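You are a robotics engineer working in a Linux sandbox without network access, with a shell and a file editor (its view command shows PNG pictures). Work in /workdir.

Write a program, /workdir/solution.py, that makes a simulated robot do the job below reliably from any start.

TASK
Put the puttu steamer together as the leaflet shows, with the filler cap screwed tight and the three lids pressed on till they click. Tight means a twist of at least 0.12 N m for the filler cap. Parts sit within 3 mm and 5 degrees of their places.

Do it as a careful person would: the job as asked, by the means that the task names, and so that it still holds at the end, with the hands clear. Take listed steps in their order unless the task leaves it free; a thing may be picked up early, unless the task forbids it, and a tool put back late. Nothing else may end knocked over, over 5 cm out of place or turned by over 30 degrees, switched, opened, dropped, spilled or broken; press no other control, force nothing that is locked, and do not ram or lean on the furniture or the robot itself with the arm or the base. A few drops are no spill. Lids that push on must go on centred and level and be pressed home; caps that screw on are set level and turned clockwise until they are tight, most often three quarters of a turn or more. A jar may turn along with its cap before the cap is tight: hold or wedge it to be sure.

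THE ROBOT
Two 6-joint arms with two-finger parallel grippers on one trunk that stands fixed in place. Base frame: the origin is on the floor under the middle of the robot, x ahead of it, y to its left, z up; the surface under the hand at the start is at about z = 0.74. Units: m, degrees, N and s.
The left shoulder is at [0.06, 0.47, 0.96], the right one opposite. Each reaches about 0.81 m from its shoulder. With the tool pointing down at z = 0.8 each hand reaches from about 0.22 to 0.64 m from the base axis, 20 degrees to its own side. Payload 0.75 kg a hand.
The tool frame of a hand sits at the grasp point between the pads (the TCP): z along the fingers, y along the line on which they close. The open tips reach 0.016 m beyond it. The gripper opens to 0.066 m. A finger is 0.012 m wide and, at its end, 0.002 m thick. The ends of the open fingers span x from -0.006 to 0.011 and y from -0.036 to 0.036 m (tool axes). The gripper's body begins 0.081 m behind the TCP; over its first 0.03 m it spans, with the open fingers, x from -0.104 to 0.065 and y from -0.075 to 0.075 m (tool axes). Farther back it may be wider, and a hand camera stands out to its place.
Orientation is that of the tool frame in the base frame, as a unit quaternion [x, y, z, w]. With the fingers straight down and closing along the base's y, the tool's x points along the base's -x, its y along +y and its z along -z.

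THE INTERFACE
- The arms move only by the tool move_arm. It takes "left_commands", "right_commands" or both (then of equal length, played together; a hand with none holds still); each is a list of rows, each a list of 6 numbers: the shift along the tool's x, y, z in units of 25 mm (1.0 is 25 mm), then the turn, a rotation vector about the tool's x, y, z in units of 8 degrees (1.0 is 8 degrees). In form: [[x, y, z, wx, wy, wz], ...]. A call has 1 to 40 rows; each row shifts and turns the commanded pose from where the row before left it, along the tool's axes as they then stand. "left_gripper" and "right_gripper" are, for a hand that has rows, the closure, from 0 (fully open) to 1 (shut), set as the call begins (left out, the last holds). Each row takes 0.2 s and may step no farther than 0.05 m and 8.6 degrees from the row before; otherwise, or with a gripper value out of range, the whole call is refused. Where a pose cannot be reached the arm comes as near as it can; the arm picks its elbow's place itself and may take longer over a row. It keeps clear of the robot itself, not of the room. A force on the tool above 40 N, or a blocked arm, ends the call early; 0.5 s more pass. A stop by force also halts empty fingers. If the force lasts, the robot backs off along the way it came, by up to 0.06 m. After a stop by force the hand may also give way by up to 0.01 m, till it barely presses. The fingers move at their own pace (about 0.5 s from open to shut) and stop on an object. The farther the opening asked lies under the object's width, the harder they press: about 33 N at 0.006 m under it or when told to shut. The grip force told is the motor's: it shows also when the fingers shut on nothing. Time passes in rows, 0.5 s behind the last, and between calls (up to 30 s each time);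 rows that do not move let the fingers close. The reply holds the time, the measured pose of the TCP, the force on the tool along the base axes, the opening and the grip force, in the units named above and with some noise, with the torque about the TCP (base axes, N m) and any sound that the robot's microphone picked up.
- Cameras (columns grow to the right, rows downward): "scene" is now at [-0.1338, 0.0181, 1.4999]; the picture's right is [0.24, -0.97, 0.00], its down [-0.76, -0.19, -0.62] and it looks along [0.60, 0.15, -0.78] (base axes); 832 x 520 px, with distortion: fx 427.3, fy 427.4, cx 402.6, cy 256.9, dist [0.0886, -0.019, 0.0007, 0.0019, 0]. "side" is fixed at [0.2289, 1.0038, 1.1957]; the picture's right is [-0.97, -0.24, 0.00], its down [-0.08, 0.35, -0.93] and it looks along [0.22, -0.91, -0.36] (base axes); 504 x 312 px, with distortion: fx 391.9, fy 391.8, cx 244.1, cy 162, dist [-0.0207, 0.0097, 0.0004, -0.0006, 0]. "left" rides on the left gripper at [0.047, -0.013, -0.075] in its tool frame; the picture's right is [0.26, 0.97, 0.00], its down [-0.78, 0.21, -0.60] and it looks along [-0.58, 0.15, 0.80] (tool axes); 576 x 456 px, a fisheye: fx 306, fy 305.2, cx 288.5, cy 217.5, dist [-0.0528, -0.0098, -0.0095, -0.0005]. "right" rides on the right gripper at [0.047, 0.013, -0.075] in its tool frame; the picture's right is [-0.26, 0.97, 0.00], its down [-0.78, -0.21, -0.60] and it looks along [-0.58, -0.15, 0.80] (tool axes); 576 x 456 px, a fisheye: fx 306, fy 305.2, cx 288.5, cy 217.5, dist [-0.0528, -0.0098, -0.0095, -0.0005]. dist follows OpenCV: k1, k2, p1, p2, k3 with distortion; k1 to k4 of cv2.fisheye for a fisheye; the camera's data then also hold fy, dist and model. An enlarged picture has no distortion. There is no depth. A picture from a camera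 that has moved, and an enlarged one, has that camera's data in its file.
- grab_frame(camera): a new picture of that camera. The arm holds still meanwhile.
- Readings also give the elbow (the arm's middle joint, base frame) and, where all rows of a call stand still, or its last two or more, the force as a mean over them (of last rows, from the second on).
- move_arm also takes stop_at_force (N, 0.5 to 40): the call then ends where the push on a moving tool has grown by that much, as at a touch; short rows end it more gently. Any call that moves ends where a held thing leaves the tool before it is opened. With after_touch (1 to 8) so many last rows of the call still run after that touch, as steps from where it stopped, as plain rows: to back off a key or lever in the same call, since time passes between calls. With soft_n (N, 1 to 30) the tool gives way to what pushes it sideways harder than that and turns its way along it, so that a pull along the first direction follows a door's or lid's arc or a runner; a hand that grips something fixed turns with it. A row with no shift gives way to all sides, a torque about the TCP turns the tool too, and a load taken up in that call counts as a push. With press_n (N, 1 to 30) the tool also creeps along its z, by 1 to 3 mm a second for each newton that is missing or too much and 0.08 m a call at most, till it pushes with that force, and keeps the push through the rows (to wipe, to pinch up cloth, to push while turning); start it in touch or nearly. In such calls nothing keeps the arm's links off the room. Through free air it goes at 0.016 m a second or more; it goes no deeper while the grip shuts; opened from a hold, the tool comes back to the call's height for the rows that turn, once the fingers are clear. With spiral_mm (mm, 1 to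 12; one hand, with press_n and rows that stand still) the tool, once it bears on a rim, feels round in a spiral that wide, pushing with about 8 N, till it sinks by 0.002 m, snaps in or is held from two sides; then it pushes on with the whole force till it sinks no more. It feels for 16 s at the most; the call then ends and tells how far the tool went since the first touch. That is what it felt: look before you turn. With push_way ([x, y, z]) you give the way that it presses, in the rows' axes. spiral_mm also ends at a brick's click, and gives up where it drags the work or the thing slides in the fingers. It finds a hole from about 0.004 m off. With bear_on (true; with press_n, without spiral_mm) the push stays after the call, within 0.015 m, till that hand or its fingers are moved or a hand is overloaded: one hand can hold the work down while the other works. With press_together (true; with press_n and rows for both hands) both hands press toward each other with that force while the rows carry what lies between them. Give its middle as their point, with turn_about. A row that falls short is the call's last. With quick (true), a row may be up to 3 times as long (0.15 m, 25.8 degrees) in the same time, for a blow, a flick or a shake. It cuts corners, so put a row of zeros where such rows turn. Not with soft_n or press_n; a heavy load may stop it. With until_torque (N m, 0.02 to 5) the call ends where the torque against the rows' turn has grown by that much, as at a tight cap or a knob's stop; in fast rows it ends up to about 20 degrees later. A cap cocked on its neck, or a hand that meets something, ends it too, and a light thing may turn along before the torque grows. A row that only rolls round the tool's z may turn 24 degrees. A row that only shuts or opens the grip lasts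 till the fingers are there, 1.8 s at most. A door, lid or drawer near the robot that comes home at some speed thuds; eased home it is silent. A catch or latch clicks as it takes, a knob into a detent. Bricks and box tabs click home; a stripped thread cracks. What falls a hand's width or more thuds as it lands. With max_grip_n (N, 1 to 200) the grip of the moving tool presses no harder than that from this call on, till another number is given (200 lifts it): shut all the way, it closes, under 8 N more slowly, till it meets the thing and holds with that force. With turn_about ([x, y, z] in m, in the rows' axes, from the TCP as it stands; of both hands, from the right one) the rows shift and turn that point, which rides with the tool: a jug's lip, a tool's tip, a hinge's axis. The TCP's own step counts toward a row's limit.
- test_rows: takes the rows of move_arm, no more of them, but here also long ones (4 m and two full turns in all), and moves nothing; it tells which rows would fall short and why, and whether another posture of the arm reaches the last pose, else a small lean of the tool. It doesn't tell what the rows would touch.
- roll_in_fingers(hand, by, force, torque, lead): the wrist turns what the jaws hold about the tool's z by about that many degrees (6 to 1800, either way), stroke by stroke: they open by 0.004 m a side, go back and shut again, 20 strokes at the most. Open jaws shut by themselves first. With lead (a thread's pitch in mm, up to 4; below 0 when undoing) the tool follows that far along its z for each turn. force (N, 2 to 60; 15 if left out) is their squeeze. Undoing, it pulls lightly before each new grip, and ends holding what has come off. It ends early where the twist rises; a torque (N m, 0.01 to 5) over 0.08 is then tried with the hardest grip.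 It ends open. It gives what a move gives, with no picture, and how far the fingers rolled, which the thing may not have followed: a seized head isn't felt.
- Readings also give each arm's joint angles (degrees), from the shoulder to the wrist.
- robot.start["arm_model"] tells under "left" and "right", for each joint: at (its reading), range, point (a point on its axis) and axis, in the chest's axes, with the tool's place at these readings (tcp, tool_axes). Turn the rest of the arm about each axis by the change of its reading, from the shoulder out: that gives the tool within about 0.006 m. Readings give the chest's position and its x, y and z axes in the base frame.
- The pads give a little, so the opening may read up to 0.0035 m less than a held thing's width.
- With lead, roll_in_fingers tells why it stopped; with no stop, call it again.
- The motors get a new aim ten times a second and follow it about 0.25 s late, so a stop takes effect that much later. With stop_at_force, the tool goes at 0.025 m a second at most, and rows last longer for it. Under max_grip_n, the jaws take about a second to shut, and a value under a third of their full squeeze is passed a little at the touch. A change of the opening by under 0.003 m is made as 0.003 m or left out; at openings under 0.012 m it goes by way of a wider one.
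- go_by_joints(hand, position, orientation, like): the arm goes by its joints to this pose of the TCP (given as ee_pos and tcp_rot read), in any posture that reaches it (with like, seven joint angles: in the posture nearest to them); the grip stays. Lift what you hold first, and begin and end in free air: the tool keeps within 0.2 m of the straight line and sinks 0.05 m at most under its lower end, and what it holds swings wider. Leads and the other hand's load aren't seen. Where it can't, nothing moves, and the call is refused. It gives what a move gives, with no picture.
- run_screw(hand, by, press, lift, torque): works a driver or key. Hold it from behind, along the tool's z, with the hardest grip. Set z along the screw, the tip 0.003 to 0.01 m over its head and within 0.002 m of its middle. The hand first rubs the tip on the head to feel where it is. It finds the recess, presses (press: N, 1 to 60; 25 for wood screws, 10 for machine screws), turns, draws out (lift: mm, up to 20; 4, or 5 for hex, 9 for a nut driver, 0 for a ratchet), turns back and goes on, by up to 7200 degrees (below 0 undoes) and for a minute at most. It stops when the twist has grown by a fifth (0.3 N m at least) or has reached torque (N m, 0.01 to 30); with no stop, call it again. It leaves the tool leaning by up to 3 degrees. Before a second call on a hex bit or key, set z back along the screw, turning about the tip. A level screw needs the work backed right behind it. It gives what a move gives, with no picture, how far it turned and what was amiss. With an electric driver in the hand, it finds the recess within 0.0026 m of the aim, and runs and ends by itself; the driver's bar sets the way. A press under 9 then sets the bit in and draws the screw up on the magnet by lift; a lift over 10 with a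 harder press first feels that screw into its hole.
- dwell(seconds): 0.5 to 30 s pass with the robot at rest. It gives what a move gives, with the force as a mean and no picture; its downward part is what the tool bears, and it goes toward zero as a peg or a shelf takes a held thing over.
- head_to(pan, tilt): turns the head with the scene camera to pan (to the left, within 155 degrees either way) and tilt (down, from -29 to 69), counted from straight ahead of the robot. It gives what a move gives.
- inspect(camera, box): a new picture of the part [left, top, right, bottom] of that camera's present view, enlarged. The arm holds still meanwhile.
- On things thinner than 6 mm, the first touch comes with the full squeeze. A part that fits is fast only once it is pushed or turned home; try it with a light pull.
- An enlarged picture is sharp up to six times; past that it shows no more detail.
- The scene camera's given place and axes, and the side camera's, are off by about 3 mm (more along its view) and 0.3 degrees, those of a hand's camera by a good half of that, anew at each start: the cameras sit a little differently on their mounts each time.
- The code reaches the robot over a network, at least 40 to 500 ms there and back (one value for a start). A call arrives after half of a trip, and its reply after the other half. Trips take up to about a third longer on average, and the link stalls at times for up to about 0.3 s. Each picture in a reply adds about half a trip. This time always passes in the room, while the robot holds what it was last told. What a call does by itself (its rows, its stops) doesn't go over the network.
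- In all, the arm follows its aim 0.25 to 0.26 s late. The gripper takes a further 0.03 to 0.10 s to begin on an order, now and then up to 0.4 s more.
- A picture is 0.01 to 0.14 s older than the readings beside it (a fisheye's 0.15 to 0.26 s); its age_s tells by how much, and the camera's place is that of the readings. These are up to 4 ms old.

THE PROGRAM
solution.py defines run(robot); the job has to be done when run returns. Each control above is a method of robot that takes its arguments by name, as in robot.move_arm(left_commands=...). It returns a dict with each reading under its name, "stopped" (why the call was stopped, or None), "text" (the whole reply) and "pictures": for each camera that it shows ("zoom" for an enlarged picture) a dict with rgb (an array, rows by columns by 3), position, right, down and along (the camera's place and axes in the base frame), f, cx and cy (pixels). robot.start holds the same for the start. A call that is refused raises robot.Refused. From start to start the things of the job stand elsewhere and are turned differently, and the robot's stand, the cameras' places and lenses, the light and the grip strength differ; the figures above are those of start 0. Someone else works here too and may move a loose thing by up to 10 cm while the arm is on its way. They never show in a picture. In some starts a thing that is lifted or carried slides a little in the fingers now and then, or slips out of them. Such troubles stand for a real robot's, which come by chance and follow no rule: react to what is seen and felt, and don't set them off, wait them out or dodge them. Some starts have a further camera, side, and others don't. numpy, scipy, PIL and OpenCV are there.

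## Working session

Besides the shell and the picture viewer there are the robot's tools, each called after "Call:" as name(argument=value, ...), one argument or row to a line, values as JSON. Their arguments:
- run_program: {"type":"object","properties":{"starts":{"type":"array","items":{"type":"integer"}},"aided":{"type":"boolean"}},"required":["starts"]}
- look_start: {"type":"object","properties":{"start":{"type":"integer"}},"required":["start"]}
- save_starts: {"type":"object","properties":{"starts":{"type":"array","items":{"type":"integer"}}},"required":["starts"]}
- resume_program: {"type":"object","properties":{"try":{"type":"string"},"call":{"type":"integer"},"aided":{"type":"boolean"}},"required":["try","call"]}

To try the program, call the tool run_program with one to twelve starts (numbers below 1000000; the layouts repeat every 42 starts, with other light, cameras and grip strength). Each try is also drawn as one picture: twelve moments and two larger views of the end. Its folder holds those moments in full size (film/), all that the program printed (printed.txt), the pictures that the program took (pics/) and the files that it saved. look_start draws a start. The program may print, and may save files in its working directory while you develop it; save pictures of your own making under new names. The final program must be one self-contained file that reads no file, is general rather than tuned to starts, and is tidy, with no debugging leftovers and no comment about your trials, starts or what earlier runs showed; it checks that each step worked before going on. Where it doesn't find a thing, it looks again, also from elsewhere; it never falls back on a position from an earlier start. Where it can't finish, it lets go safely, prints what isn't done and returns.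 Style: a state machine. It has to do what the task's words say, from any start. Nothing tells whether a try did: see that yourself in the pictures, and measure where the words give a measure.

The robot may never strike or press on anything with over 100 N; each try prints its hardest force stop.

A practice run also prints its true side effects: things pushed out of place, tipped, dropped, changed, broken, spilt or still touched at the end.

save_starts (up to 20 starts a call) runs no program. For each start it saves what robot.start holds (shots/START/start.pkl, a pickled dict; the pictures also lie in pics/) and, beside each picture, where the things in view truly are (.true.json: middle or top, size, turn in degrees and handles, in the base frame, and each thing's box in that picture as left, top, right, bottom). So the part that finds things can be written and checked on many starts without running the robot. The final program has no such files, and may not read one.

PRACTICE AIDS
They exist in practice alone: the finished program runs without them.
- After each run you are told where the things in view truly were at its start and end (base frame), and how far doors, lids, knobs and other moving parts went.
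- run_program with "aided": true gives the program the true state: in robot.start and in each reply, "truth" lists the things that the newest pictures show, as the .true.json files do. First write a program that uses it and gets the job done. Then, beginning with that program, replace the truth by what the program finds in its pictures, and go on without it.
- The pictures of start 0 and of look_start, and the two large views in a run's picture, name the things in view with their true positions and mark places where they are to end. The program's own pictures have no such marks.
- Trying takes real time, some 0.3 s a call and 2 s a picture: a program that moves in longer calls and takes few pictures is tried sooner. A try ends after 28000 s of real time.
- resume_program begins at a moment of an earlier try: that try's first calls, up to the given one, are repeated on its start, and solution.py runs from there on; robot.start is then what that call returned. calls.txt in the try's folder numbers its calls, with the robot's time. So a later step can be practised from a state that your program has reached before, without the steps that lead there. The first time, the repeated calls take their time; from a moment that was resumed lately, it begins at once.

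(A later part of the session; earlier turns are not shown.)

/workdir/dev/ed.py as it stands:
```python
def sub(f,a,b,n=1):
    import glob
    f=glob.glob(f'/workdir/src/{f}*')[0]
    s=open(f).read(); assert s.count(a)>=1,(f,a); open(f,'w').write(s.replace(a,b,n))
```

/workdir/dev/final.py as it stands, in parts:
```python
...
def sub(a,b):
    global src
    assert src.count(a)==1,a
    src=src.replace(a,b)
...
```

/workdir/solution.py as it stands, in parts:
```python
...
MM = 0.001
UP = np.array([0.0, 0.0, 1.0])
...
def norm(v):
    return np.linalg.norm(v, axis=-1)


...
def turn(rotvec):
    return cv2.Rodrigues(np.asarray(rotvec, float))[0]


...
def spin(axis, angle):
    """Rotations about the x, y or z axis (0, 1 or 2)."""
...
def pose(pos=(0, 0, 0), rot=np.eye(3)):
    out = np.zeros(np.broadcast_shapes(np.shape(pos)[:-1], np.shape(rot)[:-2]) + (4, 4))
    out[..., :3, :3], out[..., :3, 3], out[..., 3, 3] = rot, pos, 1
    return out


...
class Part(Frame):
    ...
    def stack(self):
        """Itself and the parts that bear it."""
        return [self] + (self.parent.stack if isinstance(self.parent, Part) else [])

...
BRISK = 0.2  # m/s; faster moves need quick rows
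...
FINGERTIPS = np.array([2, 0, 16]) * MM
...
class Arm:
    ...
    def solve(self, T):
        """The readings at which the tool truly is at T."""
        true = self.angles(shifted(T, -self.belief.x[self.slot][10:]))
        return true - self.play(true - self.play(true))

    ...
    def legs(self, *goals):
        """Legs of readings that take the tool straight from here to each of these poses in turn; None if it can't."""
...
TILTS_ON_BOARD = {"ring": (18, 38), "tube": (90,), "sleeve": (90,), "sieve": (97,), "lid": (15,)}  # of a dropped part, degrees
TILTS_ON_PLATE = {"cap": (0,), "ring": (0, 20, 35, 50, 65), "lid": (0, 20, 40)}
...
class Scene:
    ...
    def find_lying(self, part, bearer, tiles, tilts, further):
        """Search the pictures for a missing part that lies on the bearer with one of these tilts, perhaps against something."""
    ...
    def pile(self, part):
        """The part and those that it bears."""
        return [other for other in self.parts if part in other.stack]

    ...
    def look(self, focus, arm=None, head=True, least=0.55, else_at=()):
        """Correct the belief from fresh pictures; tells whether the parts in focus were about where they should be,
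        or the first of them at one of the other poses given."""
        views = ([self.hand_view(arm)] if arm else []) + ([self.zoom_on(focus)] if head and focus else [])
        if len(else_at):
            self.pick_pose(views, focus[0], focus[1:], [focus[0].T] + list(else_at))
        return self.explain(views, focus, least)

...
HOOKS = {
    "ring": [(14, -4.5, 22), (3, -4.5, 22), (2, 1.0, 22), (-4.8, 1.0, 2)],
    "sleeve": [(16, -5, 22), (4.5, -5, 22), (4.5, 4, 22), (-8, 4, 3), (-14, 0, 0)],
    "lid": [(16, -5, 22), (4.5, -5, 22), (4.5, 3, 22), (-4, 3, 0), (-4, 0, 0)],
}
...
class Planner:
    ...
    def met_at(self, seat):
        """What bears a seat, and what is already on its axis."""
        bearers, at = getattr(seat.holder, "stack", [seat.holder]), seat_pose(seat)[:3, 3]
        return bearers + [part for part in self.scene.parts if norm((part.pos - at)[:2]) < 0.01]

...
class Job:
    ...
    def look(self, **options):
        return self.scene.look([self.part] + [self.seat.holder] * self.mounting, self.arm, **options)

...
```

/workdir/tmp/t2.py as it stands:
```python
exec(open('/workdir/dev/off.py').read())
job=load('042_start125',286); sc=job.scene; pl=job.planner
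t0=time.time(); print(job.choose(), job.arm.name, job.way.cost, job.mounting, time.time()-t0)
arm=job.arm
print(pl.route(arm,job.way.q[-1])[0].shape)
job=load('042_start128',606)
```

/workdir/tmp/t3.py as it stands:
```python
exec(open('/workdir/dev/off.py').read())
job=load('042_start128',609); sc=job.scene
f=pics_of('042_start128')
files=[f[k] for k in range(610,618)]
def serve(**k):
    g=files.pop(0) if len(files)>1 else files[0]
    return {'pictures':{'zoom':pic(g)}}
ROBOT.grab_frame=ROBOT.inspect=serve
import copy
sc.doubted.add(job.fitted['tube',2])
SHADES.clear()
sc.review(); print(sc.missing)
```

```bash
cd /workdir; cat > tmp/e3.py <<'EOF'
import sys; sys.path.insert(0,'dev')
from ed import sub
sub('40','''        belief.cov[self.slot, self.slot] = np.diag(np.r_[np.radians([1.2, 0.8, 0.8, 2.5, 1.2, 2.5, 0.04, 0.06, 0.4, 0.6]), [0.5 * MM] * 3] ** 2)
''','''        belief.cov[self.slot, self.slot] = np.diag(ARM_ERRORS ** 2)
''')
sub('40','''CREEP = np.array([5.0, 22.0, 20.0])  # s in which the first three joints creep up to an aim within their friction
''','''CREEP = np.array([5.0, 22.0, 20.0])  # s in which the first three joints creep up to an aim within their friction
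# How far the truth may be from the readings: each joint's zero, the give of four joints per N m, and the arm's place.
ARM_ERRORS = np.r_[np.radians([1.2, 0.8, 0.8, 2.5, 1.2, 2.5, 0.04, 0.06, 0.4, 0.6]), [0.5 * MM] * 3]
''')
sub('40','''        rows = np.maximum(norm(np.diff(poses[:, :3, 3], axis=0)) / (0.2 * speed), turned / (0.33 if speed > BRISK else min(0.12, 2.5 * speed)))
''','''        turn_per_row = 0.33 if speed > BRISK else min(0.12, 2.5 * speed)
        rows = np.maximum(norm(np.diff(poses[:, :3, 3], axis=0)) / (0.2 * speed), turned / turn_per_row)
''')
sub('40','''            legs.append(self.solve(np.array([pose(start[:3, 3] + s * twist[:3], turn(s * twist[3:]) @ start[:3, :3]) for s in shares])))
''','''            poses = [pose(start[:3, 3] + share * twist[:3], turn(share * twist[3:]) @ start[:3, :3]) for share in shares]
            legs.append(self.solve(np.array(poses)))
''')
sub('50','''        for part in list(self.missing):
            self.find_lying(part, bearer, tiles, (TILTS_ON_BOARD if bearer is self.board else TILTS_ON_PLATE).get(part.kind, ()), further)
''','''        tilts = TILTS_ON_BOARD if bearer is self.board else TILTS_ON_PLATE
        for part in list(self.missing):
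            self.find_lying(part, bearer, tiles, tilts.get(part.kind, ()), further)
''')
sub('50','''                    and not isinstance(part.stack[-1].parent, Arm) and not self.look([part], least=0.7 if loose else 0.55) \\
                    and not any(self.look([rider], least=0.75) for rider in self.pile(part) if rider.parent is part and rider.kind != "sieve"):
''','''                    and not isinstance(part.stack[-1].parent, Arm) and not self.still_there(part, 0.7 if loose else 0.55):
''')
sub('50','''    def review(self):
''','''    def still_there(self, part, least):
        """Whether the part is seen in its place, or else one that it bears."""
        riders = [rider for rider in self.parts if rider.parent is part and rider.kind != "sieve"]
        return self.look([part], least=least) or any(self.look([rider], least=0.75) for rider in riders)

    def review(self):
''')
sub('60','''            stop = np.nonzero((wide < 0.004) | (close < {"sieve": 0.006, "ring": -0.002}.get(part.kind, 0.0005)))[0].max(initial=-1) + 1
''','''            stop = np.nonzero((wide < 0.004) | (close < closest))[0].max(initial=-1) + 1
''')
sub('60','''        met, hooked = self.met_at(seat), part.kind in HOOKS and seat.holder is not self.scene.board
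''','''        met, hooked = self.met_at(seat), part.kind in HOOKS and seat.holder is not self.scene.board
        closest = {"sieve": 0.006, "ring": -0.002}.get(part.kind, 0.0005)
''')
sub('70','''        path = target[:3, 3] + np.array([(start, 0.016), (start, 0.006), (0.0262, -0.003), (0.0262, -0.007)]) @ (high, UP) + self.seat.stroke * UP
''','''        wipe = np.array([(start, 0.016), (start, 0.006), (0.0262, -0.003), (0.0262, -0.007)])
        path = target[:3, 3] + wipe @ (high, UP) + self.seat.stroke * UP
''')
sub('70','''            ways = self.planner.ways(arm, over, pose(FINGERTIPS, spin(1, np.radians(lean) - np.pi)), np.array([0, np.pi]), np.array([-0.023, 0, 0.025]), check)
''','''            tips = pose(FINGERTIPS, spin(1, np.radians(lean) - np.pi))
            ways = self.planner.ways(arm, over, tips, np.array([0, np.pi]), np.array([-0.023, 0, 0.025]), check)
''')
EOF
python3 tmp/e3.py; python3 tmp/t3.py; python3 tmp/t2.py; python3 dev/final.py; python3 dev/lint.py; cp solution.py tmp/final_043.py; cp src/* tmp/src_043; sed -n 1,30p dev/mock.py
```

```text
look True 0 0.76/1700 plate 0.98/95
look False 0 0.80/2107 tube 0.46/253
look False 1 0.82/2112 tube 0.49/253
look False 3 0.83/2112 tube 0.49/253
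look True 0 0.80/2107 sleeve 0.94/271
[]
plans [(9.0, 'left', array([0.48, 0.04, 0.78]), 50)]
<bound method Job.approach of <__main__.Job object at 0x7fa4d1df7230>> left 3.7054186485120137 True 1.380403757095337
(3, 6)
2116 lines
unused attr remedy 25
undefined set()
longest [131, 132, 132, 133, 134, 134, 135, 135]
# the real state machine on ideal arms, with injected troubles: finds exceptions and endless loops
exec(open('/workdir/dev/dry.py').read().split("if __name__")[0])
import random
def mock(s,p_fail=0.0,seed=0,verbose=False):
    rnd=random.Random(seed); t0=time.time(); states=[]
    job=Job(Fake(pickle.load(open(f'/workdir/shots/{s}/start.pkl','rb')))); sc=job.scene; sc.board.put(None,pose(UP*.752),spread(0,0))
    home={}
    def first(*a,**k):
        for kind,c in truth(s):
            p=[p for p in sc.missing if p.kind==kind][0]; sc.stand(p,c); sc.missing.remove(p); sc.parts.append(p)
        lid=sc.all('lid')[0].pos
        for k,p in enumerate([p for p in sc.missing if p.kind=='lid']):
            sc.stand(p,(lid[0]-.01,lid[1]-.11*(k+1)-.06*(s==18))); sc.missing.remove(p); sc.parts.append(p)
        for p in sc.parts: home[p]=p.pos
        sc.find=again
    def again(*a,**k):
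        for p in list(sc.missing): sc.stand(p,home[p]); sc.missing.remove(p); sc.parts.append(p)
    def review(*a,**k):
        for p in sc.doubted:
            if p in sc.parts and p.parent is sc.board and p.kind!='pot': sc.lose(p)
        sc.doubted=set(); again()
    sc.find=first; sc.aim_head=lambda:None; sc.tiles=lambda:[]; sc.review=review
    sc.look=lambda *a,**k: rnd.random()>p_fail
    for arm in sc.arms:
        def take_over(arm=arm): arm.sure=True
        def send(aims,arm=arm,**o):
            assert np.isfinite(np.array(aims,float)).all()
            job.rows=getattr(job,'rows',0)+len(aims)+2.5
            arm.aim=np.array(aims[-1]); q=arm.aim-arm.hang(arm.aim)
            st=states[-1]
```

```bash
cd /workdir; time python3 dev/mock.py 0.05 12 17 2>&1 | tail -8 | cut -c1-250
```

```text
                            ^^^^^^^^^^^^^^^^^^^
  File "/workdir/src/10_math.py", line 151, in pos
    return self.T[:3, 3]
           ^^^^^^
  File "/workdir/src/10_math.py", line 146, in T
    local = self.local @ pose(error[:3], turn(error[3:]))
            ~~~~~~~~~~~^~~~~~~~~~~~~~~~~~~~~~~~~~~~~~~~~~
ValueError: matmul: Input operand 0 does not have enough dimensions (has 0, gufunc core with signature (n?,k),(k,m?)->(n?,m?) requires 1)
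real	0m2.930s
user	0m3.067s
sys	0m0.061s
```

```bash
cd /workdir; python3 dev/mock.py 0.05 12 2>&1 | tail -22 | cut -c1-200; sed -n 30,70p dev/mock.py
```

```text
Traceback (most recent call last):
  File "/workdir/dev/mock.py", line 53, in <module>
    for s in sys.argv[2:]: mock(int(s),float(sys.argv[1]),int(s))
                           ~~~~^^^^^^^^^^^^^^^^^^^^^^^^^^^^^^^^^^
  File "/workdir/dev/mock.py", line 48, in mock
    with contextlib.redirect_stdout(out): job.run()
                                          ~~~~~~~^^
  File "/workdir/src/70_job.py", line 50, in run
    state = state()
  File "/workdir/src/70_job.py", line 403, in approach
    beside_board = [self.sighted(-BOARD_THICKNESS)] if self.troubles[self.step] and self.scene.on_board(part) else ()
                    ~~~~~~~~~~~~^^^^^^^^^^^^^^^^^^
  File "/workdir/src/70_job.py", line 185, in sighted
    sight = self.part.pos - self.scene.head.pos
                            ^^^^^^^^^^^^^^^^^^^
  File "/workdir/src/10_math.py", line 151, in pos
    return self.T[:3, 3]
           ^^^^^^
  File "/workdir/src/10_math.py", line 146, in T
    local = self.local @ pose(error[:3], turn(error[3:]))
            ~~~~~~~~~~~^~~~~~~~~~~~~~~~~~~~~~~~~~~~~~~~~~
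ValueError: matmul: Input operand 0 does not have enough dimensions (has 0, gufunc core with signature (n?,k),(k,m?)->(n?,m?) requires 1)
            st=states[-1]
            if st in('screw','tighten','press','start_thread'): q=np.r_[arm.q[:5],q[5]]
            arm.q=q; arm.torque=np.array([0,0,.3*(job.strokes>2)])
            if st=='press' and rnd.random()<.5: arm.heard='snap'
            arm.gap=GRIPS[job.part.kind].width*MM if arm.closure==1 and (arm.gap>0 ) else OPEN*(1-arm.closure)
            if arm.load and st in('carry','grasp') and rnd.random()<p_fail/2: arm.gap=0; raise Trouble('slipped')
            if rnd.random()<p_fail/8: raise Trouble('stopped')
            return {'stopped':None}
        arm.send=send; arm.take_over=take_over; arm.settle=lambda *a,**k:None
    def nt(tag,*a):
        if tag=='state':
            states.append(a[1].__name__)
            if len(states)>900: raise SystemExit('LOOP '+' '.join(states[-30:]))
            if a[1].__name__=='enter' :
                job.arm.q=job.arm.solve(job.tool_over_seat(job.seat.stroke-.004))
    globals()['note']=nt
    import io,contextlib
    out=io.StringIO()
    with contextlib.redirect_stdout(out): job.run()
    L=out.getvalue().splitlines()
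    print(s,len(states),'states',{k:v for k,v in Counter(states).items() if k in('set_down','make_room','review','recover','tamp','search')},len(L)-1,'troubles:',L[-1][:30],'cpu %.0fs sim %.0fs'%(time.time()-t0,job.rows*.2), 'load' if job.arm and job.arm.load else '',flush=True)
    if verbose or 'Not' in L[-1] or p_fail==0 and len(L)>1: print('   '+'\n   '.join(L[-9:-1]))
if __name__=='__main__':
    for s in sys.argv[2:]: mock(int(s),float(sys.argv[1]),int(s))
```

```bash
cd /workdir; sed -i 's/sc.aim_head=lambda:None/sc.aim_head=lambda:sc.head.put(None,pose((-.13,0,1.5)),spread(3,.3))/' dev/mock.py; time python3 dev/mock.py 0.05 12 17 20 2>&1 | tail -12 | cut -c1-250; cmp solution.py tmp/final_043.py
```

```text
12 194 states {'recover': 5, 'review': 2} 5 troubles: The steamer is put together. cpu 37s sim 745s 
17 213 states {'recover': 2, 'review': 1} 2 troubles: The steamer is put together. cpu 46s sim 828s 
20 232 states {'make_room': 2, 'recover': 6, 'review': 4} 8 troubles: The steamer is put together. cpu 60s sim 846s 
real	2m24.005s
user	2m24.038s
sys	0m0.132s
```

Call:
run_program(
  starts=[138,139,140,141,142,143,144,145,146,147,148,149],
)

```text
start 138: the program ran to its end; ended at 1261 s after 581 calls; force stops 0; side effects: none; picture: runs/043_start138/film.png
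truly, at the start (base frame, m): puttu pot middle [0.492, 0.178, 0.794], turned 90.0 degrees; nozzle plate middle [0.517, 0.396, 0.774], turned -75.0 degrees; sealing ring middle [0.344, 0.468, 0.755], turned 90.0 degrees; puttu tube middle [0.543, 0.017, 0.827], turned 93.0 degrees; coir sleeve middle [0.457, 0.018, 0.777], turned 90.0 degrees; stemmed sieve middle [0.543, 0.568, 0.814], turned -156.0 degrees; sealing ring middle [0.344, 0.378, 0.755], turned 90.0 degrees; puttu tube middle [0.559, -0.085, 0.827], turned 149.0 degrees; coir sleeve middle [0.438, -0.066, 0.777], turned -78.0 degrees; stemmed sieve middle [0.46, 0.569, 0.814], turned -49.0 degrees; sealing ring middle [0.33, 0.216, 0.755], turned -116.0 degrees; puttu tube middle [0.569, -0.189, 0.827], turned -171.0 degrees; coir sleeve middle [0.474, -0.18, 0.777], turned -148.0 degrees; stemmed sieve middle [0.387, 0.579, 0.814], turned 170.0 degrees; filler cap middle [0.317, 0.116, 0.759], turned 20.0 degrees; tube lid middle [0.337, 0.027, 0.765], turned -180.0 degrees
truly, at the end (base frame, m): puttu pot middle [0.491, 0.181, 0.794], turned 89.0 degrees; nozzle plate middle [0.493, 0.182, 0.852], turned -73.0 degrees; sealing ring middle [0.542, 0.198, 0.843], turned 56.0 degrees; puttu tube middle [0.543, 0.198, 0.922], turned 110.0 degrees; coir sleeve middle [0.482, 0.131, 0.917], turned 107.0 degrees; stemmed sieve middle [0.455, 0.217, 0.922], turned 152.0 degrees; sealing ring middle [0.481, 0.131, 0.843], turned 75.0 degrees; puttu tube middle [0.481, 0.132, 0.922], turned -177.0 degrees; coir sleeve middle [0.543, 0.198, 0.917], turned -91.0 degrees; stemmed sieve middle [0.481, 0.132, 0.922], turned 18.0 degrees; sealing ring middle [0.456, 0.218, 0.843], turned -93.0 degrees;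 puttu tube middle [0.455, 0.218, 0.922], turned -14.0 degrees; coir sleeve middle [0.456, 0.218, 0.917], turned -55.0 degrees; stemmed sieve middle [0.544, 0.197, 0.922], turned -123.0 degrees; filler cap middle [0.493, 0.182, 0.873], turned 125.0 degrees; tube lid middle [0.543, 0.198, 1.003], turned -164.0 degrees
lower: the sleeve doesn't go down
lower: the sleeve doesn't go down
lower: the sleeve doesn't go down
approach: the sleeve is not where it was
The steamer is put together.

start 139: the program ran to its end; ended at 1074 s after 519 calls; force stops 0; side effects: none; picture: runs/043_start139/film.png
truly, at the start (base frame, m): puttu pot middle [0.492, 0.176, 0.794], turned 89.0 degrees; nozzle plate middle [0.519, 0.394, 0.774], turned -76.0 degrees; sealing ring middle [0.325, 0.513, 0.755], turned 46.0 degrees; puttu tube middle [0.526, 0.012, 0.827], turned -24.0 degrees; coir sleeve middle [0.309, -0.095, 0.777], turned -95.0 degrees; stemmed sieve middle [0.571, 0.55, 0.814], turned 89.0 degrees; sealing ring middle [0.346, 0.378, 0.755], turned 89.0 degrees; puttu tube middle [0.652, -0.093, 0.815], turned -139.0 degrees; coir sleeve middle [0.454, -0.078, 0.777], turned 89.0 degrees; stemmed sieve middle [0.491, 0.551, 0.814], turned 89.0 degrees; sealing ring middle [0.327, 0.296, 0.755], turned -51.0 degrees; puttu tube middle [0.598, -0.18, 0.827], turned 0.0 degrees; coir sleeve middle [0.461, -0.195, 0.777], turned 46.0 degrees; stemmed sieve middle [0.411, 0.552, 0.814], turned 89.0 degrees; filler cap middle [0.296, 0.104, 0.759], turned -104.0 degrees; tube lid middle [0.356, -0.004, 0.765], turned -135.0 degrees
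truly, at the end (base frame, m): puttu pot middle [0.482, 0.173, 0.794], turned 82.0 degrees; nozzle plate middle [0.48, 0.173, 0.852], turned -86.0 degrees; sealing ring middle [0.533, 0.176, 0.843], turned -37.0 degrees; puttu tube middle [0.532, 0.177, 0.922], turned -10.0 degrees; coir sleeve middle [0.531, 0.177, 0.917], turned -71.0 degrees; stemmed sieve middle [0.452, 0.215, 0.922], turned 44.0 degrees; sealing ring middle [0.458, 0.126, 0.843], turned 64.0 degrees; puttu tube middle [0.451, 0.216, 0.922], turned -85.0 degrees; coir sleeve middle [0.458, 0.126, 0.917], turned 163.0 degrees; stemmed sieve middle [0.456, 0.128, 0.922], turned 146.0 degrees; sealing ring middle [0.451, 0.216, 0.843], turned -54.0 degrees; puttu tube middle [0.457, 0.127, 0.922], turned 53.0 degrees; coir sleeve middle [0.452, 0.215, 0.917], turned 121.0 degrees; stemmed sieve middle [0.532, 0.177, 0.922], turned 173.0 degrees; filler cap middle [0.48, 0.173, 0.873], turned -16.0 degrees; tube lid middle [0.457, 0.127, 1.003], turned -122.0 degrees
The steamer is put together.

start 140: the program ran to its end; ended at 1151 s after 574 calls; force stops 0; side effects: none; picture: runs/043_start140/film.png
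truly, at the start (base frame, m): puttu pot middle [0.488, 0.184, 0.794], turned 90.0 degrees; nozzle plate middle [0.512, 0.402, 0.774], turned -75.0 degrees; sealing ring middle [0.338, 0.472, 0.755], turned 90.0 degrees; puttu tube middle [0.652, -0.089, 0.815], turned 48.0 degrees; coir sleeve middle [0.498, 0.026, 0.777], turned 12.0 degrees; stemmed sieve middle [0.598, 0.546, 0.814], turned -177.0 degrees; sealing ring middle [0.308, 0.368, 0.755], turned -163.0 degrees; puttu tube middle [0.614, 0.025, 0.827], turned -37.0 degrees; coir sleeve middle [0.455, -0.072, 0.777], turned 90.0 degrees; stemmed sieve middle [0.528, 0.547, 0.814], turned 166.0 degrees; sealing ring middle [0.335, 0.251, 0.755], turned -72.0 degrees; puttu tube middle [0.559, -0.215, 0.827], turned 82.0 degrees; coir sleeve middle [0.443, -0.217, 0.777], turned 75.0 degrees; stemmed sieve middle [0.333, 0.56, 0.814], turned 115.0 degrees; filler cap middle [0.301, 0.144, 0.759], turned 30.0 degrees; tube lid middle [0.345, 0.003, 0.765], turned -88.0 degrees
truly, at the end (base frame, m): puttu pot middle [0.487, 0.182, 0.794], turned 88.0 degrees; nozzle plate middle [0.488, 0.183, 0.852], turned -83.0 degrees; sealing ring middle [0.468, 0.135, 0.843], turned 67.0 degrees; puttu tube middle [0.467, 0.135, 0.922], turned 46.0 degrees; coir sleeve middle [0.467, 0.134, 0.917], turned 29.0 degrees; stemmed sieve middle [0.458, 0.225, 0.922], turned 150.0 degrees; sealing ring middle [0.539, 0.189, 0.843], turned -167.0 degrees; puttu tube middle [0.54, 0.189, 0.922], turned -29.0 degrees; coir sleeve middle [0.54, 0.189, 0.917], turned 135.0 degrees; stemmed sieve middle [0.468, 0.134, 0.922], turned 123.0 degrees; sealing ring middle [0.457, 0.223, 0.843], turned -68.0 degrees; puttu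 tube middle [0.457, 0.224, 0.922], turned 149.0 degrees; coir sleeve middle [0.458, 0.224, 0.917], turned 172.0 degrees; stemmed sieve middle [0.539, 0.189, 0.922], turned -58.0 degrees; filler cap middle [0.488, 0.183, 0.873], turned 122.0 degrees; tube lid middle [0.54, 0.189, 1.003], turned -51.0 degrees
approach: the plate is not where it was
The steamer is put together.

start 141: the program ran to its end; ended at 1278 s after 574 calls; force stops 0; side effects: none; picture: runs/043_start141/film.png
truly, at the start (base frame, m): puttu pot middle [0.494, 0.183, 0.794], turned 90.0 degrees; nozzle plate middle [0.493, 0.392, 0.774], turned -10.0 degrees; sealing ring middle [0.33, 0.553, 0.755], turned -78.0 degrees; puttu tube middle [0.583, 0.011, 0.827], turned -96.0 degrees; coir sleeve middle [0.458, -0.003, 0.777], turned 11.0 degrees; stemmed sieve middle [0.594, 0.584, 0.814], turned 152.0 degrees; sealing ring middle [0.328, 0.37, 0.755], turned 54.0 degrees; puttu tube middle [0.569, -0.071, 0.827], turned 90.0 degrees; coir sleeve middle [0.486, -0.103, 0.777], turned -144.0 degrees; stemmed sieve middle [0.522, 0.568, 0.814], turned -174.0 degrees; sealing ring middle [0.323, 0.28, 0.755], turned -68.0 degrees; puttu tube middle [0.582, -0.196, 0.827], turned 151.0 degrees; coir sleeve middle [0.472, -0.221, 0.777], turned -47.0 degrees; stemmed sieve middle [0.31, 0.463, 0.814], turned 97.0 degrees; filler cap middle [0.334, 0.213, 0.759], turned -140.0 degrees; tube lid middle [0.332, 0.065, 0.765], turned 18.0 degrees
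truly, at the end (base frame, m): puttu pot middle [0.492, 0.184, 0.794], turned 89.0 degrees; nozzle plate middle [0.491, 0.185, 0.852], turned -57.0 degrees; sealing ring middle [0.494, 0.134, 0.843], turned -159.0 degrees; puttu tube middle [0.494, 0.134, 0.922], turned -92.0 degrees; coir sleeve middle [0.495, 0.133, 0.917], turned 74.0 degrees; stemmed sieve middle [0.444, 0.209, 0.922], turned 117.0 degrees; sealing ring middle [0.535, 0.213, 0.843], turned 33.0 degrees; puttu tube middle [0.534, 0.213, 0.922], turned 142.0 degrees; coir sleeve middle [0.535, 0.212, 0.917], turned 179.0 degrees; stemmed sieve middle [0.534, 0.213, 0.922], turned -121.0 degrees; sealing ring middle [0.444, 0.21, 0.843], turned -108.0 degrees; puttu tube middle [0.445, 0.209, 0.922], turned -157.0 degrees; coir sleeve middle [0.445, 0.209, 0.917], turned -74.0 degrees; stemmed sieve middle [0.494, 0.133, 0.922], turned -169.0 degrees; filler cap middle [0.491, 0.185, 0.873], turned -30.0 degrees; tube lid middle [0.494, 0.134, 1.003], turned 151.0 degrees
approach: the plate is not where it was
grasp: the fingers closed to 0 mm on the ring
check: the ring doesn't sit in its place
check: the ring doesn't sit in its place
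The steamer is put together.

start 142: the program ran to its end; ended at 1085 s after 550 calls; force stops 0; side effects: none; picture: runs/043_start142/film.png
truly, at the start (base frame, m): puttu pot middle [0.492, 0.178, 0.794], turned 90.0 degrees; nozzle plate middle [0.475, 0.389, 0.774], turned 3.0 degrees; sealing ring middle [0.344, 0.468, 0.755], turned 90.0 degrees; puttu tube middle [0.567, 0.018, 0.827], turned 90.0 degrees; coir sleeve middle [0.44, 0.017, 0.777], turned 58.0 degrees; stemmed sieve middle [0.603, 0.571, 0.814], turned -16.0 degrees; sealing ring middle [0.326, 0.383, 0.755], turned -147.0 degrees; puttu tube middle [0.567, -0.077, 0.827], turned 90.0 degrees; coir sleeve middle [0.431, -0.07, 0.777], turned -2.0 degrees; stemmed sieve middle [0.487, 0.553, 0.814], turned 90.0 degrees; sealing ring middle [0.312, 0.298, 0.755], turned -2.0 degrees; puttu tube middle [0.552, -0.223, 0.827], turned -89.0 degrees; coir sleeve middle [0.468, -0.192, 0.777], turned 21.0 degrees; stemmed sieve middle [0.422, 0.552, 0.814], turned -55.0 degrees; filler cap middle [0.298, 0.133, 0.759], turned -103.0 degrees; tube lid middle [0.319, 0.037, 0.765], turned -137.0 degrees
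truly, at the end (base frame, m): puttu pot middle [0.49, 0.18, 0.794], turned 88.0 degrees; nozzle plate middle [0.489, 0.179, 0.852], turned -60.0 degrees; sealing ring middle [0.533, 0.204, 0.843], turned 30.0 degrees; puttu tube middle [0.49, 0.127, 0.922], turned 90.0 degrees; coir sleeve middle [0.489, 0.126, 0.917], turned 107.0 degrees; stemmed sieve middle [0.444, 0.203, 0.922], turned -66.0 degrees; sealing ring middle [0.49, 0.127, 0.843], turned -172.0 degrees; puttu tube middle [0.534, 0.204, 0.922], turned 70.0 degrees; coir sleeve middle [0.535, 0.204, 0.917], turned -32.0 degrees; stemmed sieve middle [0.535, 0.205, 0.922], turned -59.0 degrees; sealing ring middle [0.444, 0.204, 0.843], turned -5.0 degrees; puttu tube middle [0.444, 0.203, 0.922], turned -59.0 degrees; coir sleeve middle [0.444, 0.203, 0.917], turned 20.0 degrees; stemmed sieve middle [0.49, 0.127, 0.922], turned 125.0 degrees; filler cap middle [0.489, 0.179, 0.873], turned 9.0 degrees; tube lid middle [0.49, 0.127, 1.003], turned 153.0 degrees
grasp: the fingers closed to 0 mm on the ring
check: the ring doesn't sit in its place
The steamer is put together.

start 143: the program ran to its end; ended at 1250 s after 571 calls; force stops 0; side effects: none; picture: runs/043_start143/film.png
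truly, at the start (base frame, m): puttu pot middle [0.484, 0.116, 0.794], turned 91.0 degrees; nozzle plate middle [0.504, 0.335, 0.774], turned -74.0 degrees; sealing ring middle [0.316, 0.518, 0.755], turned 147.0 degrees; puttu tube middle [0.562, -0.042, 0.827], turned 91.0 degrees; coir sleeve middle [0.478, -0.05, 0.777], turned -101.0 degrees; stemmed sieve middle [0.565, 0.517, 0.814], turned -153.0 degrees; sealing ring middle [0.342, 0.41, 0.755], turned -69.0 degrees; puttu tube middle [0.617, -0.119, 0.827], turned 179.0 degrees; coir sleeve middle [0.454, -0.139, 0.777], turned 91.0 degrees; stemmed sieve middle [0.488, 0.484, 0.814], turned 16.0 degrees; sealing ring middle [0.333, 0.223, 0.755], turned 91.0 degrees; puttu tube middle [0.59, -0.282, 0.827], turned 101.0 degrees; coir sleeve middle [0.478, -0.238, 0.777], turned -33.0 degrees; stemmed sieve middle [0.407, 0.497, 0.814], turned -2.0 degrees; filler cap middle [0.358, -0.145, 0.759], turned 93.0 degrees; tube lid middle [0.322, 0.031, 0.765], turned 166.0 degrees
truly, at the end (base frame, m): puttu pot middle [0.484, 0.13, 0.794], turned 90.0 degrees; nozzle plate middle [0.485, 0.131, 0.852], turned -78.0 degrees; sealing ring middle [0.536, 0.143, 0.843], turned -58.0 degrees; puttu tube middle [0.537, 0.142, 0.922], turned 134.0 degrees; coir sleeve middle [0.537, 0.142, 0.917], turned -69.0 degrees; stemmed sieve middle [0.45, 0.169, 0.922], turned 160.0 degrees; sealing ring middle [0.469, 0.081, 0.843], turned -165.0 degrees; puttu tube middle [0.469, 0.082, 0.922], turned -147.0 degrees; coir sleeve middle [0.469, 0.082, 0.917], turned 123.0 degrees; stemmed sieve middle [0.468, 0.081, 0.922], turned 88.0 degrees; sealing ring middle [0.45, 0.17, 0.843], turned 109.0 degrees; puttu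 tube middle [0.45, 0.171, 0.922], turned 103.0 degrees; coir sleeve middle [0.451, 0.171, 0.917], turned -11.0 degrees; stemmed sieve middle [0.536, 0.142, 0.922], turned 81.0 degrees; filler cap middle [0.485, 0.131, 0.873], turned 139.0 degrees; tube lid middle [0.537, 0.142, 1.003], turned 178.0 degrees
The steamer is put together.

start 144: the program ran to its end; ended at 1720 s after 861 calls; force stops 0; side effects: none; picture: runs/043_start144/film.png
truly, at the start (base frame, m): puttu pot middle [0.485, 0.125, 0.794], turned 90.0 degrees; nozzle plate middle [0.514, 0.354, 0.774], turned 19.0 degrees; sealing ring middle [0.299, 0.419, 0.755], turned 2.0 degrees; puttu tube middle [0.662, -0.126, 0.815], turned -92.0 degrees; coir sleeve middle [0.45, -0.035, 0.777], turned 90.0 degrees; stemmed sieve middle [0.56, 0.5, 0.814], turned 90.0 degrees; sealing ring middle [0.337, 0.325, 0.755], turned 90.0 degrees; puttu tube middle [0.541, -0.132, 0.827], turned 167.0 degrees; coir sleeve middle [0.423, -0.139, 0.777], turned -5.0 degrees; stemmed sieve middle [0.324, 0.521, 0.814], turned 91.0 degrees; sealing ring middle [0.337, 0.235, 0.755], turned 90.0 degrees; puttu tube middle [0.56, -0.225, 0.827], turned 90.0 degrees; coir sleeve middle [0.437, -0.238, 0.777], turned 140.0 degrees; stemmed sieve middle [0.462, 0.529, 0.814], turned -158.0 degrees; filler cap middle [0.326, 0.042, 0.759], turned -140.0 degrees; tube lid middle [0.311, 0.134, 0.765], turned 47.0 degrees
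truly, at the end (base frame, m): puttu pot middle [0.481, 0.125, 0.794], turned 86.0 degrees; nozzle plate middle [0.482, 0.126, 0.852], turned 21.0 degrees; sealing ring middle [0.534, 0.118, 0.843], turned -98.0 degrees; puttu tube middle [0.464, 0.174, 0.922], turned -39.0 degrees; coir sleeve middle [0.533, 0.117, 0.917], turned 130.0 degrees; stemmed sieve middle [0.464, 0.174, 0.922], turned 51.0 degrees; sealing ring middle [0.449, 0.085, 0.843], turned 77.0 degrees; puttu tube middle [0.533, 0.117, 0.922], turned -150.0 degrees; coir sleeve middle [0.449, 0.085, 0.917], turned 66.0 degrees; stemmed sieve middle [0.534, 0.118, 0.922], turned -68.0 degrees; sealing ring middle [0.465, 0.174, 0.843], turned 88.0 degrees; puttu tube middle [0.449, 0.087, 0.922], turned 138.0 degrees; coir sleeve middle [0.465, 0.174, 0.917], turned 60.0 degrees; stemmed sieve middle [0.45, 0.086, 0.922], turned 33.0 degrees; filler cap middle [0.482, 0.126, 0.873], turned -45.0 degrees; tube lid middle [0.533, 0.117, 1.003], turned -12.0 degrees
lower: the sleeve doesn't go down
lower: the sleeve doesn't go down
lower: the sleeve doesn't go down
lower: the sleeve doesn't go down
lower: the sleeve doesn't go down
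lower: the sleeve doesn't go down
lower: the sleeve doesn't go down
grasp: the fingers don't get round the sleeve
grasp: the fingers don't get round the sleeve
lower: the sleeve doesn't go down
The steamer is put together.

start 145: the program ran to its end; ended at 989 s after 500 calls; force stops 0; side effects: none; picture: runs/043_start145/film.png
truly, at the start (base frame, m): puttu pot middle [0.477, 0.165, 0.794], turned 90.0 degrees; nozzle plate middle [0.504, 0.383, 0.774], turned -75.0 degrees; sealing ring middle [0.298, 0.509, 0.755], turned 172.0 degrees; puttu tube middle [0.551, 0.005, 0.827], turned 90.0 degrees; coir sleeve middle [0.441, 0.006, 0.777], turned 90.0 degrees; stemmed sieve middle [0.579, 0.557, 0.814], turned -128.0 degrees; sealing ring middle [0.306, 0.373, 0.755], turned -49.0 degrees; puttu tube middle [0.536, -0.07, 0.827], turned -92.0 degrees; coir sleeve middle [0.44, -0.089, 0.777], turned 90.0 degrees; stemmed sieve middle [0.476, 0.567, 0.814], turned -5.0 degrees; sealing ring middle [0.312, 0.241, 0.755], turned 40.0 degrees; puttu tube middle [0.534, -0.22, 0.827], turned -20.0 degrees; coir sleeve middle [0.425, -0.174, 0.777], turned 157.0 degrees; stemmed sieve middle [0.391, 0.557, 0.814], turned -109.0 degrees; filler cap middle [0.307, 0.078, 0.759], turned -120.0 degrees; tube lid middle [0.336, 0.006, 0.765], turned 90.0 degrees
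truly, at the end (base frame, m): puttu pot middle [0.474, 0.168, 0.794], turned 90.0 degrees; nozzle plate middle [0.475, 0.167, 0.852], turned -77.0 degrees; sealing ring middle [0.525, 0.179, 0.843], turned 128.0 degrees; puttu tube middle [0.526, 0.178, 0.922], turned 103.0 degrees; coir sleeve middle [0.524, 0.179, 0.917], turned 103.0 degrees; stemmed sieve middle [0.44, 0.205, 0.922], turned -175.0 degrees; sealing ring middle [0.458, 0.117, 0.843], turned -74.0 degrees; puttu tube middle [0.459, 0.118, 0.922], turned -80.0 degrees; coir sleeve middle [0.46, 0.117, 0.917], turned 162.0 degrees; stemmed sieve middle [0.458, 0.118, 0.922], turned -173.0 degrees; sealing ring middle [0.439, 0.205, 0.843], turned 65.0 degrees; puttu tube middle [0.44, 0.205, 0.922], turned 42.0 degrees; coir sleeve middle [0.441, 0.205, 0.917], turned 33.0 degrees; stemmed sieve middle [0.525, 0.177, 0.922], turned 84.0 degrees; filler cap middle [0.475, 0.167, 0.873], turned 0.0 degrees; tube lid middle [0.526, 0.178, 1.003], turned 111.0 degrees
approach: the sleeve is not where it was
The steamer is put together.

start 146: the program ran to its end; ended at 1206 s after 612 calls; force stops 0; side effects: none; picture: runs/043_start146/film.png
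truly, at the start (base frame, m): puttu pot middle [0.481, 0.167, 0.794], turned 91.0 degrees; nozzle plate middle [0.503, 0.385, 0.774], turned -74.0 degrees; sealing ring middle [0.346, 0.446, 0.755], turned -177.0 degrees; puttu tube middle [0.557, 0.007, 0.827], turned 91.0 degrees; coir sleeve middle [0.433, 0.005, 0.777], turned -154.0 degrees; stemmed sieve middle [0.541, 0.562, 0.814], turned -30.0 degrees; sealing ring middle [0.33, 0.365, 0.755], turned 91.0 degrees; puttu tube middle [0.579, -0.069, 0.827], turned 176.0 degrees; coir sleeve middle [0.474, -0.088, 0.777], turned -168.0 degrees; stemmed sieve middle [0.472, 0.542, 0.814], turned 91.0 degrees; sealing ring middle [0.301, 0.03, 0.755], turned 67.0 degrees; puttu tube middle [0.572, -0.204, 0.827], turned 166.0 degrees; coir sleeve middle [0.465, -0.218, 0.777], turned 58.0 degrees; stemmed sieve middle [0.36, 0.539, 0.814], turned -141.0 degrees; filler cap middle [0.501, 0.002, 0.759], turned 83.0 degrees; tube lid middle [0.319, 0.133, 0.765], turned -43.0 degrees
truly, at the end (base frame, m): puttu pot middle [0.475, 0.168, 0.794], turned 88.0 degrees; nozzle plate middle [0.474, 0.168, 0.852], turned -75.0 degrees; sealing ring middle [0.46, 0.118, 0.843], turned 128.0 degrees; puttu tube middle [0.524, 0.18, 0.922], turned 105.0 degrees; coir sleeve middle [0.524, 0.18, 0.917], turned 30.0 degrees; stemmed sieve middle [0.439, 0.204, 0.922], turned -84.0 degrees; sealing ring middle [0.525, 0.181, 0.843], turned 67.0 degrees; puttu tube middle [0.461, 0.117, 0.922], turned -149.0 degrees; coir sleeve middle [0.461, 0.117, 0.917], turned -93.0 degrees; stemmed sieve middle [0.46, 0.117, 0.922], turned 146.0 degrees; sealing ring middle [0.437, 0.204, 0.843], turned 89.0 degrees; puttu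 tube middle [0.437, 0.204, 0.922], turned -153.0 degrees; coir sleeve middle [0.439, 0.204, 0.917], turned 96.0 degrees; stemmed sieve middle [0.524, 0.181, 0.922], turned -66.0 degrees; filler cap middle [0.474, 0.168, 0.873], turned -152.0 degrees; tube lid middle [0.524, 0.18, 1.003], turned -89.0 degrees
choose: no way to bring a cap to its place
carry: the left arm was stopped: stopped in row 8 (left hand): the held thing left the tool; the commanded pose is now the measured one
carry: the left arm was stopped: stopped in row 8 (left hand): the held thing left the tool; the commanded pose is now the measured one
carry: the right arm was stopped: stopped in row 10 (right hand): the held thing left the tool; the commanded pose is now the measured one
The steamer is put together.

start 147: the program ran to its end; ended at 1369 s after 601 calls; force stops 0; side effects: none; picture: runs/043_start147/film.png
truly, at the start (base frame, m): puttu pot middle [0.542, 0.128, 0.794], turned 90.0 degrees; nozzle plate middle [0.567, 0.346, 0.774], turned -75.0 degrees; sealing ring middle [0.394, 0.418, 0.755], turned 90.0 degrees; puttu tube middle [0.6, -0.046, 0.827], turned 102.0 degrees; coir sleeve middle [0.37, 0.046, 0.777], turned -83.0 degrees; stemmed sieve middle [0.599, 0.488, 0.814], turned 88.0 degrees; sealing ring middle [0.374, 0.286, 0.755], turned 72.0 degrees; puttu tube middle [0.663, -0.127, 0.827], turned -87.0 degrees; coir sleeve middle [0.507, -0.127, 0.777], turned 90.0 degrees; stemmed sieve middle [0.537, 0.503, 0.814], turned 90.0 degrees; sealing ring middle [0.371, 0.193, 0.755], turned 56.0 degrees; puttu tube middle [0.635, -0.26, 0.827], turned 150.0 degrees; coir sleeve middle [0.546, -0.229, 0.777], turned -1.0 degrees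; stemmed sieve middle [0.412, 0.529, 0.814], turned 143.0 degrees; filler cap middle [0.387, 0.128, 0.759], turned 90.0 degrees; tube lid middle [0.402, -0.032, 0.765], turned 90.0 degrees
truly, at the end (base frame, m): puttu pot middle [0.522, 0.145, 0.794], turned 91.0 degrees; nozzle plate middle [0.522, 0.146, 0.852], turned -72.0 degrees; sealing ring middle [0.572, 0.163, 0.843], turned -24.0 degrees; puttu tube middle [0.572, 0.162, 0.922], turned 130.0 degrees; coir sleeve middle [0.572, 0.162, 0.917], turned -64.0 degrees; stemmed sieve middle [0.485, 0.18, 0.922], turned 47.0 degrees; sealing ring middle [0.511, 0.095, 0.843], turned -2.0 degrees; puttu tube middle [0.511, 0.095, 0.922], turned -58.0 degrees; coir sleeve middle [0.511, 0.095, 0.917], turned 59.0 degrees; stemmed sieve middle [0.511, 0.095, 0.922], turned 148.0 degrees; sealing ring middle [0.483, 0.181, 0.843], turned 83.0 degrees; puttu tube middle [0.484, 0.181, 0.922], turned -162.0 degrees; coir sleeve middle [0.484, 0.181, 0.917], turned -102.0 degrees; stemmed sieve middle [0.573, 0.162, 0.922], turned -8.0 degrees; filler cap middle [0.522, 0.146, 0.873], turned 55.0 degrees; tube lid middle [0.572, 0.162, 1.003], turned 119.0 degrees
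approach: the plate is not where it was
The steamer is put together.

start 148: the program ran to its end; ended at 1106 s after 559 calls; force stops 0; side effects: none; picture: runs/043_start148/film.png
truly, at the start (base frame, m): puttu pot middle [0.492, 0.179, 0.794], turned 90.0 degrees; nozzle plate middle [0.517, 0.397, 0.774], turned -75.0 degrees; sealing ring middle [0.313, 0.501, 0.755], turned 73.0 degrees; puttu tube middle [0.548, 0.027, 0.827], turned 80.0 degrees; coir sleeve middle [0.428, 0.024, 0.777], turned -73.0 degrees; stemmed sieve middle [0.544, 0.58, 0.814], turned 175.0 degrees; sealing ring middle [0.344, 0.379, 0.755], turned 90.0 degrees; puttu tube middle [0.614, -0.078, 0.827], turned -164.0 degrees; coir sleeve middle [0.457, -0.076, 0.777], turned 90.0 degrees; stemmed sieve middle [0.451, 0.555, 0.814], turned -89.0 degrees; sealing ring middle [0.336, 0.253, 0.755], turned 179.0 degrees; puttu tube middle [0.599, -0.161, 0.827], turned 101.0 degrees; coir sleeve middle [0.418, -0.193, 0.777], turned -138.0 degrees; stemmed sieve middle [0.364, 0.584, 0.814], turned 119.0 degrees; filler cap middle [0.32, 0.142, 0.759], turned 51.0 degrees; tube lid middle [0.318, 0.054, 0.765], turned 134.0 degrees
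truly, at the end (base frame, m): puttu pot middle [0.493, 0.183, 0.794], turned 89.0 degrees; nozzle plate middle [0.495, 0.184, 0.852], turned -76.0 degrees; sealing ring middle [0.545, 0.197, 0.843], turned 16.0 degrees; puttu tube middle [0.545, 0.197, 0.922], turned 95.0 degrees; coir sleeve middle [0.544, 0.198, 0.917], turned -39.0 degrees; stemmed sieve middle [0.46, 0.222, 0.922], turned 130.0 degrees; sealing ring middle [0.481, 0.134, 0.843], turned 73.0 degrees; puttu tube middle [0.48, 0.135, 0.922], turned 170.0 degrees; coir sleeve middle [0.481, 0.135, 0.917], turned 164.0 degrees; stemmed sieve middle [0.48, 0.135, 0.922], turned 106.0 degrees; sealing ring middle [0.458, 0.222, 0.843], turned -177.0 degrees; puttu tube middle [0.458, 0.222, 0.922], turned 115.0 degrees; coir sleeve middle [0.459, 0.222, 0.917], turned -163.0 degrees; stemmed sieve middle [0.545, 0.196, 0.922], turned -157.0 degrees; filler cap middle [0.495, 0.184, 0.873], turned -179.0 degrees; tube lid middle [0.545, 0.197, 1.003], turned 58.0 degrees
The steamer is put together.

start 149: the program ran to its end; ended at 1326 s after 595 calls; force stops 0; side effects: none; picture: runs/043_start149/film.png
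truly, at the start (base frame, m): puttu pot middle [0.492, 0.178, 0.794], turned 90.0 degrees; nozzle plate middle [0.49, 0.4, 0.774], turned -9.0 degrees; sealing ring middle [0.321, 0.5, 0.755], turned -35.0 degrees; puttu tube middle [0.573, 0.005, 0.827], turned -78.0 degrees; coir sleeve middle [0.457, 0.018, 0.777], turned 90.0 degrees; stemmed sieve middle [0.604, 0.557, 0.814], turned 52.0 degrees; sealing ring middle [0.344, 0.378, 0.755], turned 90.0 degrees; puttu tube middle [0.655, -0.089, 0.815], turned 109.0 degrees; coir sleeve middle [0.457, -0.077, 0.777], turned 90.0 degrees; stemmed sieve middle [0.482, 0.572, 0.814], turned 14.0 degrees; sealing ring middle [0.344, 0.288, 0.755], turned 90.0 degrees; puttu tube middle [0.603, -0.183, 0.827], turned 114.0 degrees; coir sleeve middle [0.428, -0.189, 0.777], turned -81.0 degrees; stemmed sieve middle [0.416, 0.585, 0.814], turned 122.0 degrees; filler cap middle [0.35, 0.018, 0.759], turned 157.0 degrees; tube lid middle [0.326, 0.111, 0.765], turned 60.0 degrees
truly, at the end (base frame, m): puttu pot middle [0.49, 0.179, 0.794], turned 89.0 degrees; nozzle plate middle [0.49, 0.178, 0.852], turned -56.0 degrees; sealing ring middle [0.494, 0.125, 0.843], turned -75.0 degrees; puttu tube middle [0.494, 0.125, 0.922], turned -74.0 degrees; coir sleeve middle [0.494, 0.125, 0.917], turned 123.0 degrees; stemmed sieve middle [0.444, 0.2, 0.922], turned 6.0 degrees; sealing ring middle [0.533, 0.207, 0.843], turned 52.0 degrees; puttu tube middle [0.534, 0.208, 0.922], turned 113.0 degrees; coir sleeve middle [0.534, 0.208, 0.917], turned 65.0 degrees; stemmed sieve middle [0.534, 0.208, 0.922], turned -141.0 degrees; sealing ring middle [0.444, 0.2, 0.843], turned 67.0 degrees; puttu tube middle [0.445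, 0.201, 0.922], turned 169.0 degrees; coir sleeve middle [0.446, 0.201, 0.917], turned 43.0 degrees; stemmed sieve middle [0.494, 0.125, 0.922], turned -54.0 degrees; filler cap middle [0.49, 0.178, 0.873], turned -98.0 degrees; tube lid middle [0.494, 0.125, 1.003], turned 4.0 degrees
lower: the sleeve doesn't go down
lower: the sleeve doesn't go down
lower: the sleeve doesn't go down
The steamer is put together.
```

```bash
cd /workdir; ls runs/043_start138 runs/043_start138/film; python3 - <<'EOF'
import glob,cv2,numpy as np,os
ims=[]
for s in range(138,150):
    fs=sorted(glob.glob(f'/workdir/runs/043_start{s}/pics/*_zoom.png'),key=lambda f:int(os.path.basename(f).split('_')[0]))
    im=cv2.imread(fs[-1]); im=cv2.resize(im,(480,300),interpolation=cv2.INTER_AREA)
    cv2.putText(im,str(s),(5,22),0,.7,(0,255,255),2); ims.append(im)
cv2.imwrite('/workdir/tmp/m.png',np.vstack([np.hstack(ims[i:i+3]) for i in range(0,12,3)]))
EOF
head -5 runs/043_start144/calls.txt; grep -c . runs/043_start144/calls.txt; grep -i "snap\|click" runs/043_start144/*.txt | head
```

```text
runs/043_start138:
calls.txt
film
film.png
pics
printed.txt
solution.py

runs/043_start138/film:
00_0s.png
01_42s.png
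02_77s.png
03_127s.png
04_195s.png
05_308s.png
06_433s.png
07_634s.png
08_741s.png
09_917s.png
10_1073s.png
11_1261s.png
1 0.8 s go_by_joints
2 4.6 s move_arm
3 5.4 s go_by_joints
4 8.8 s move_arm
5 10.1 s head_to
861
```

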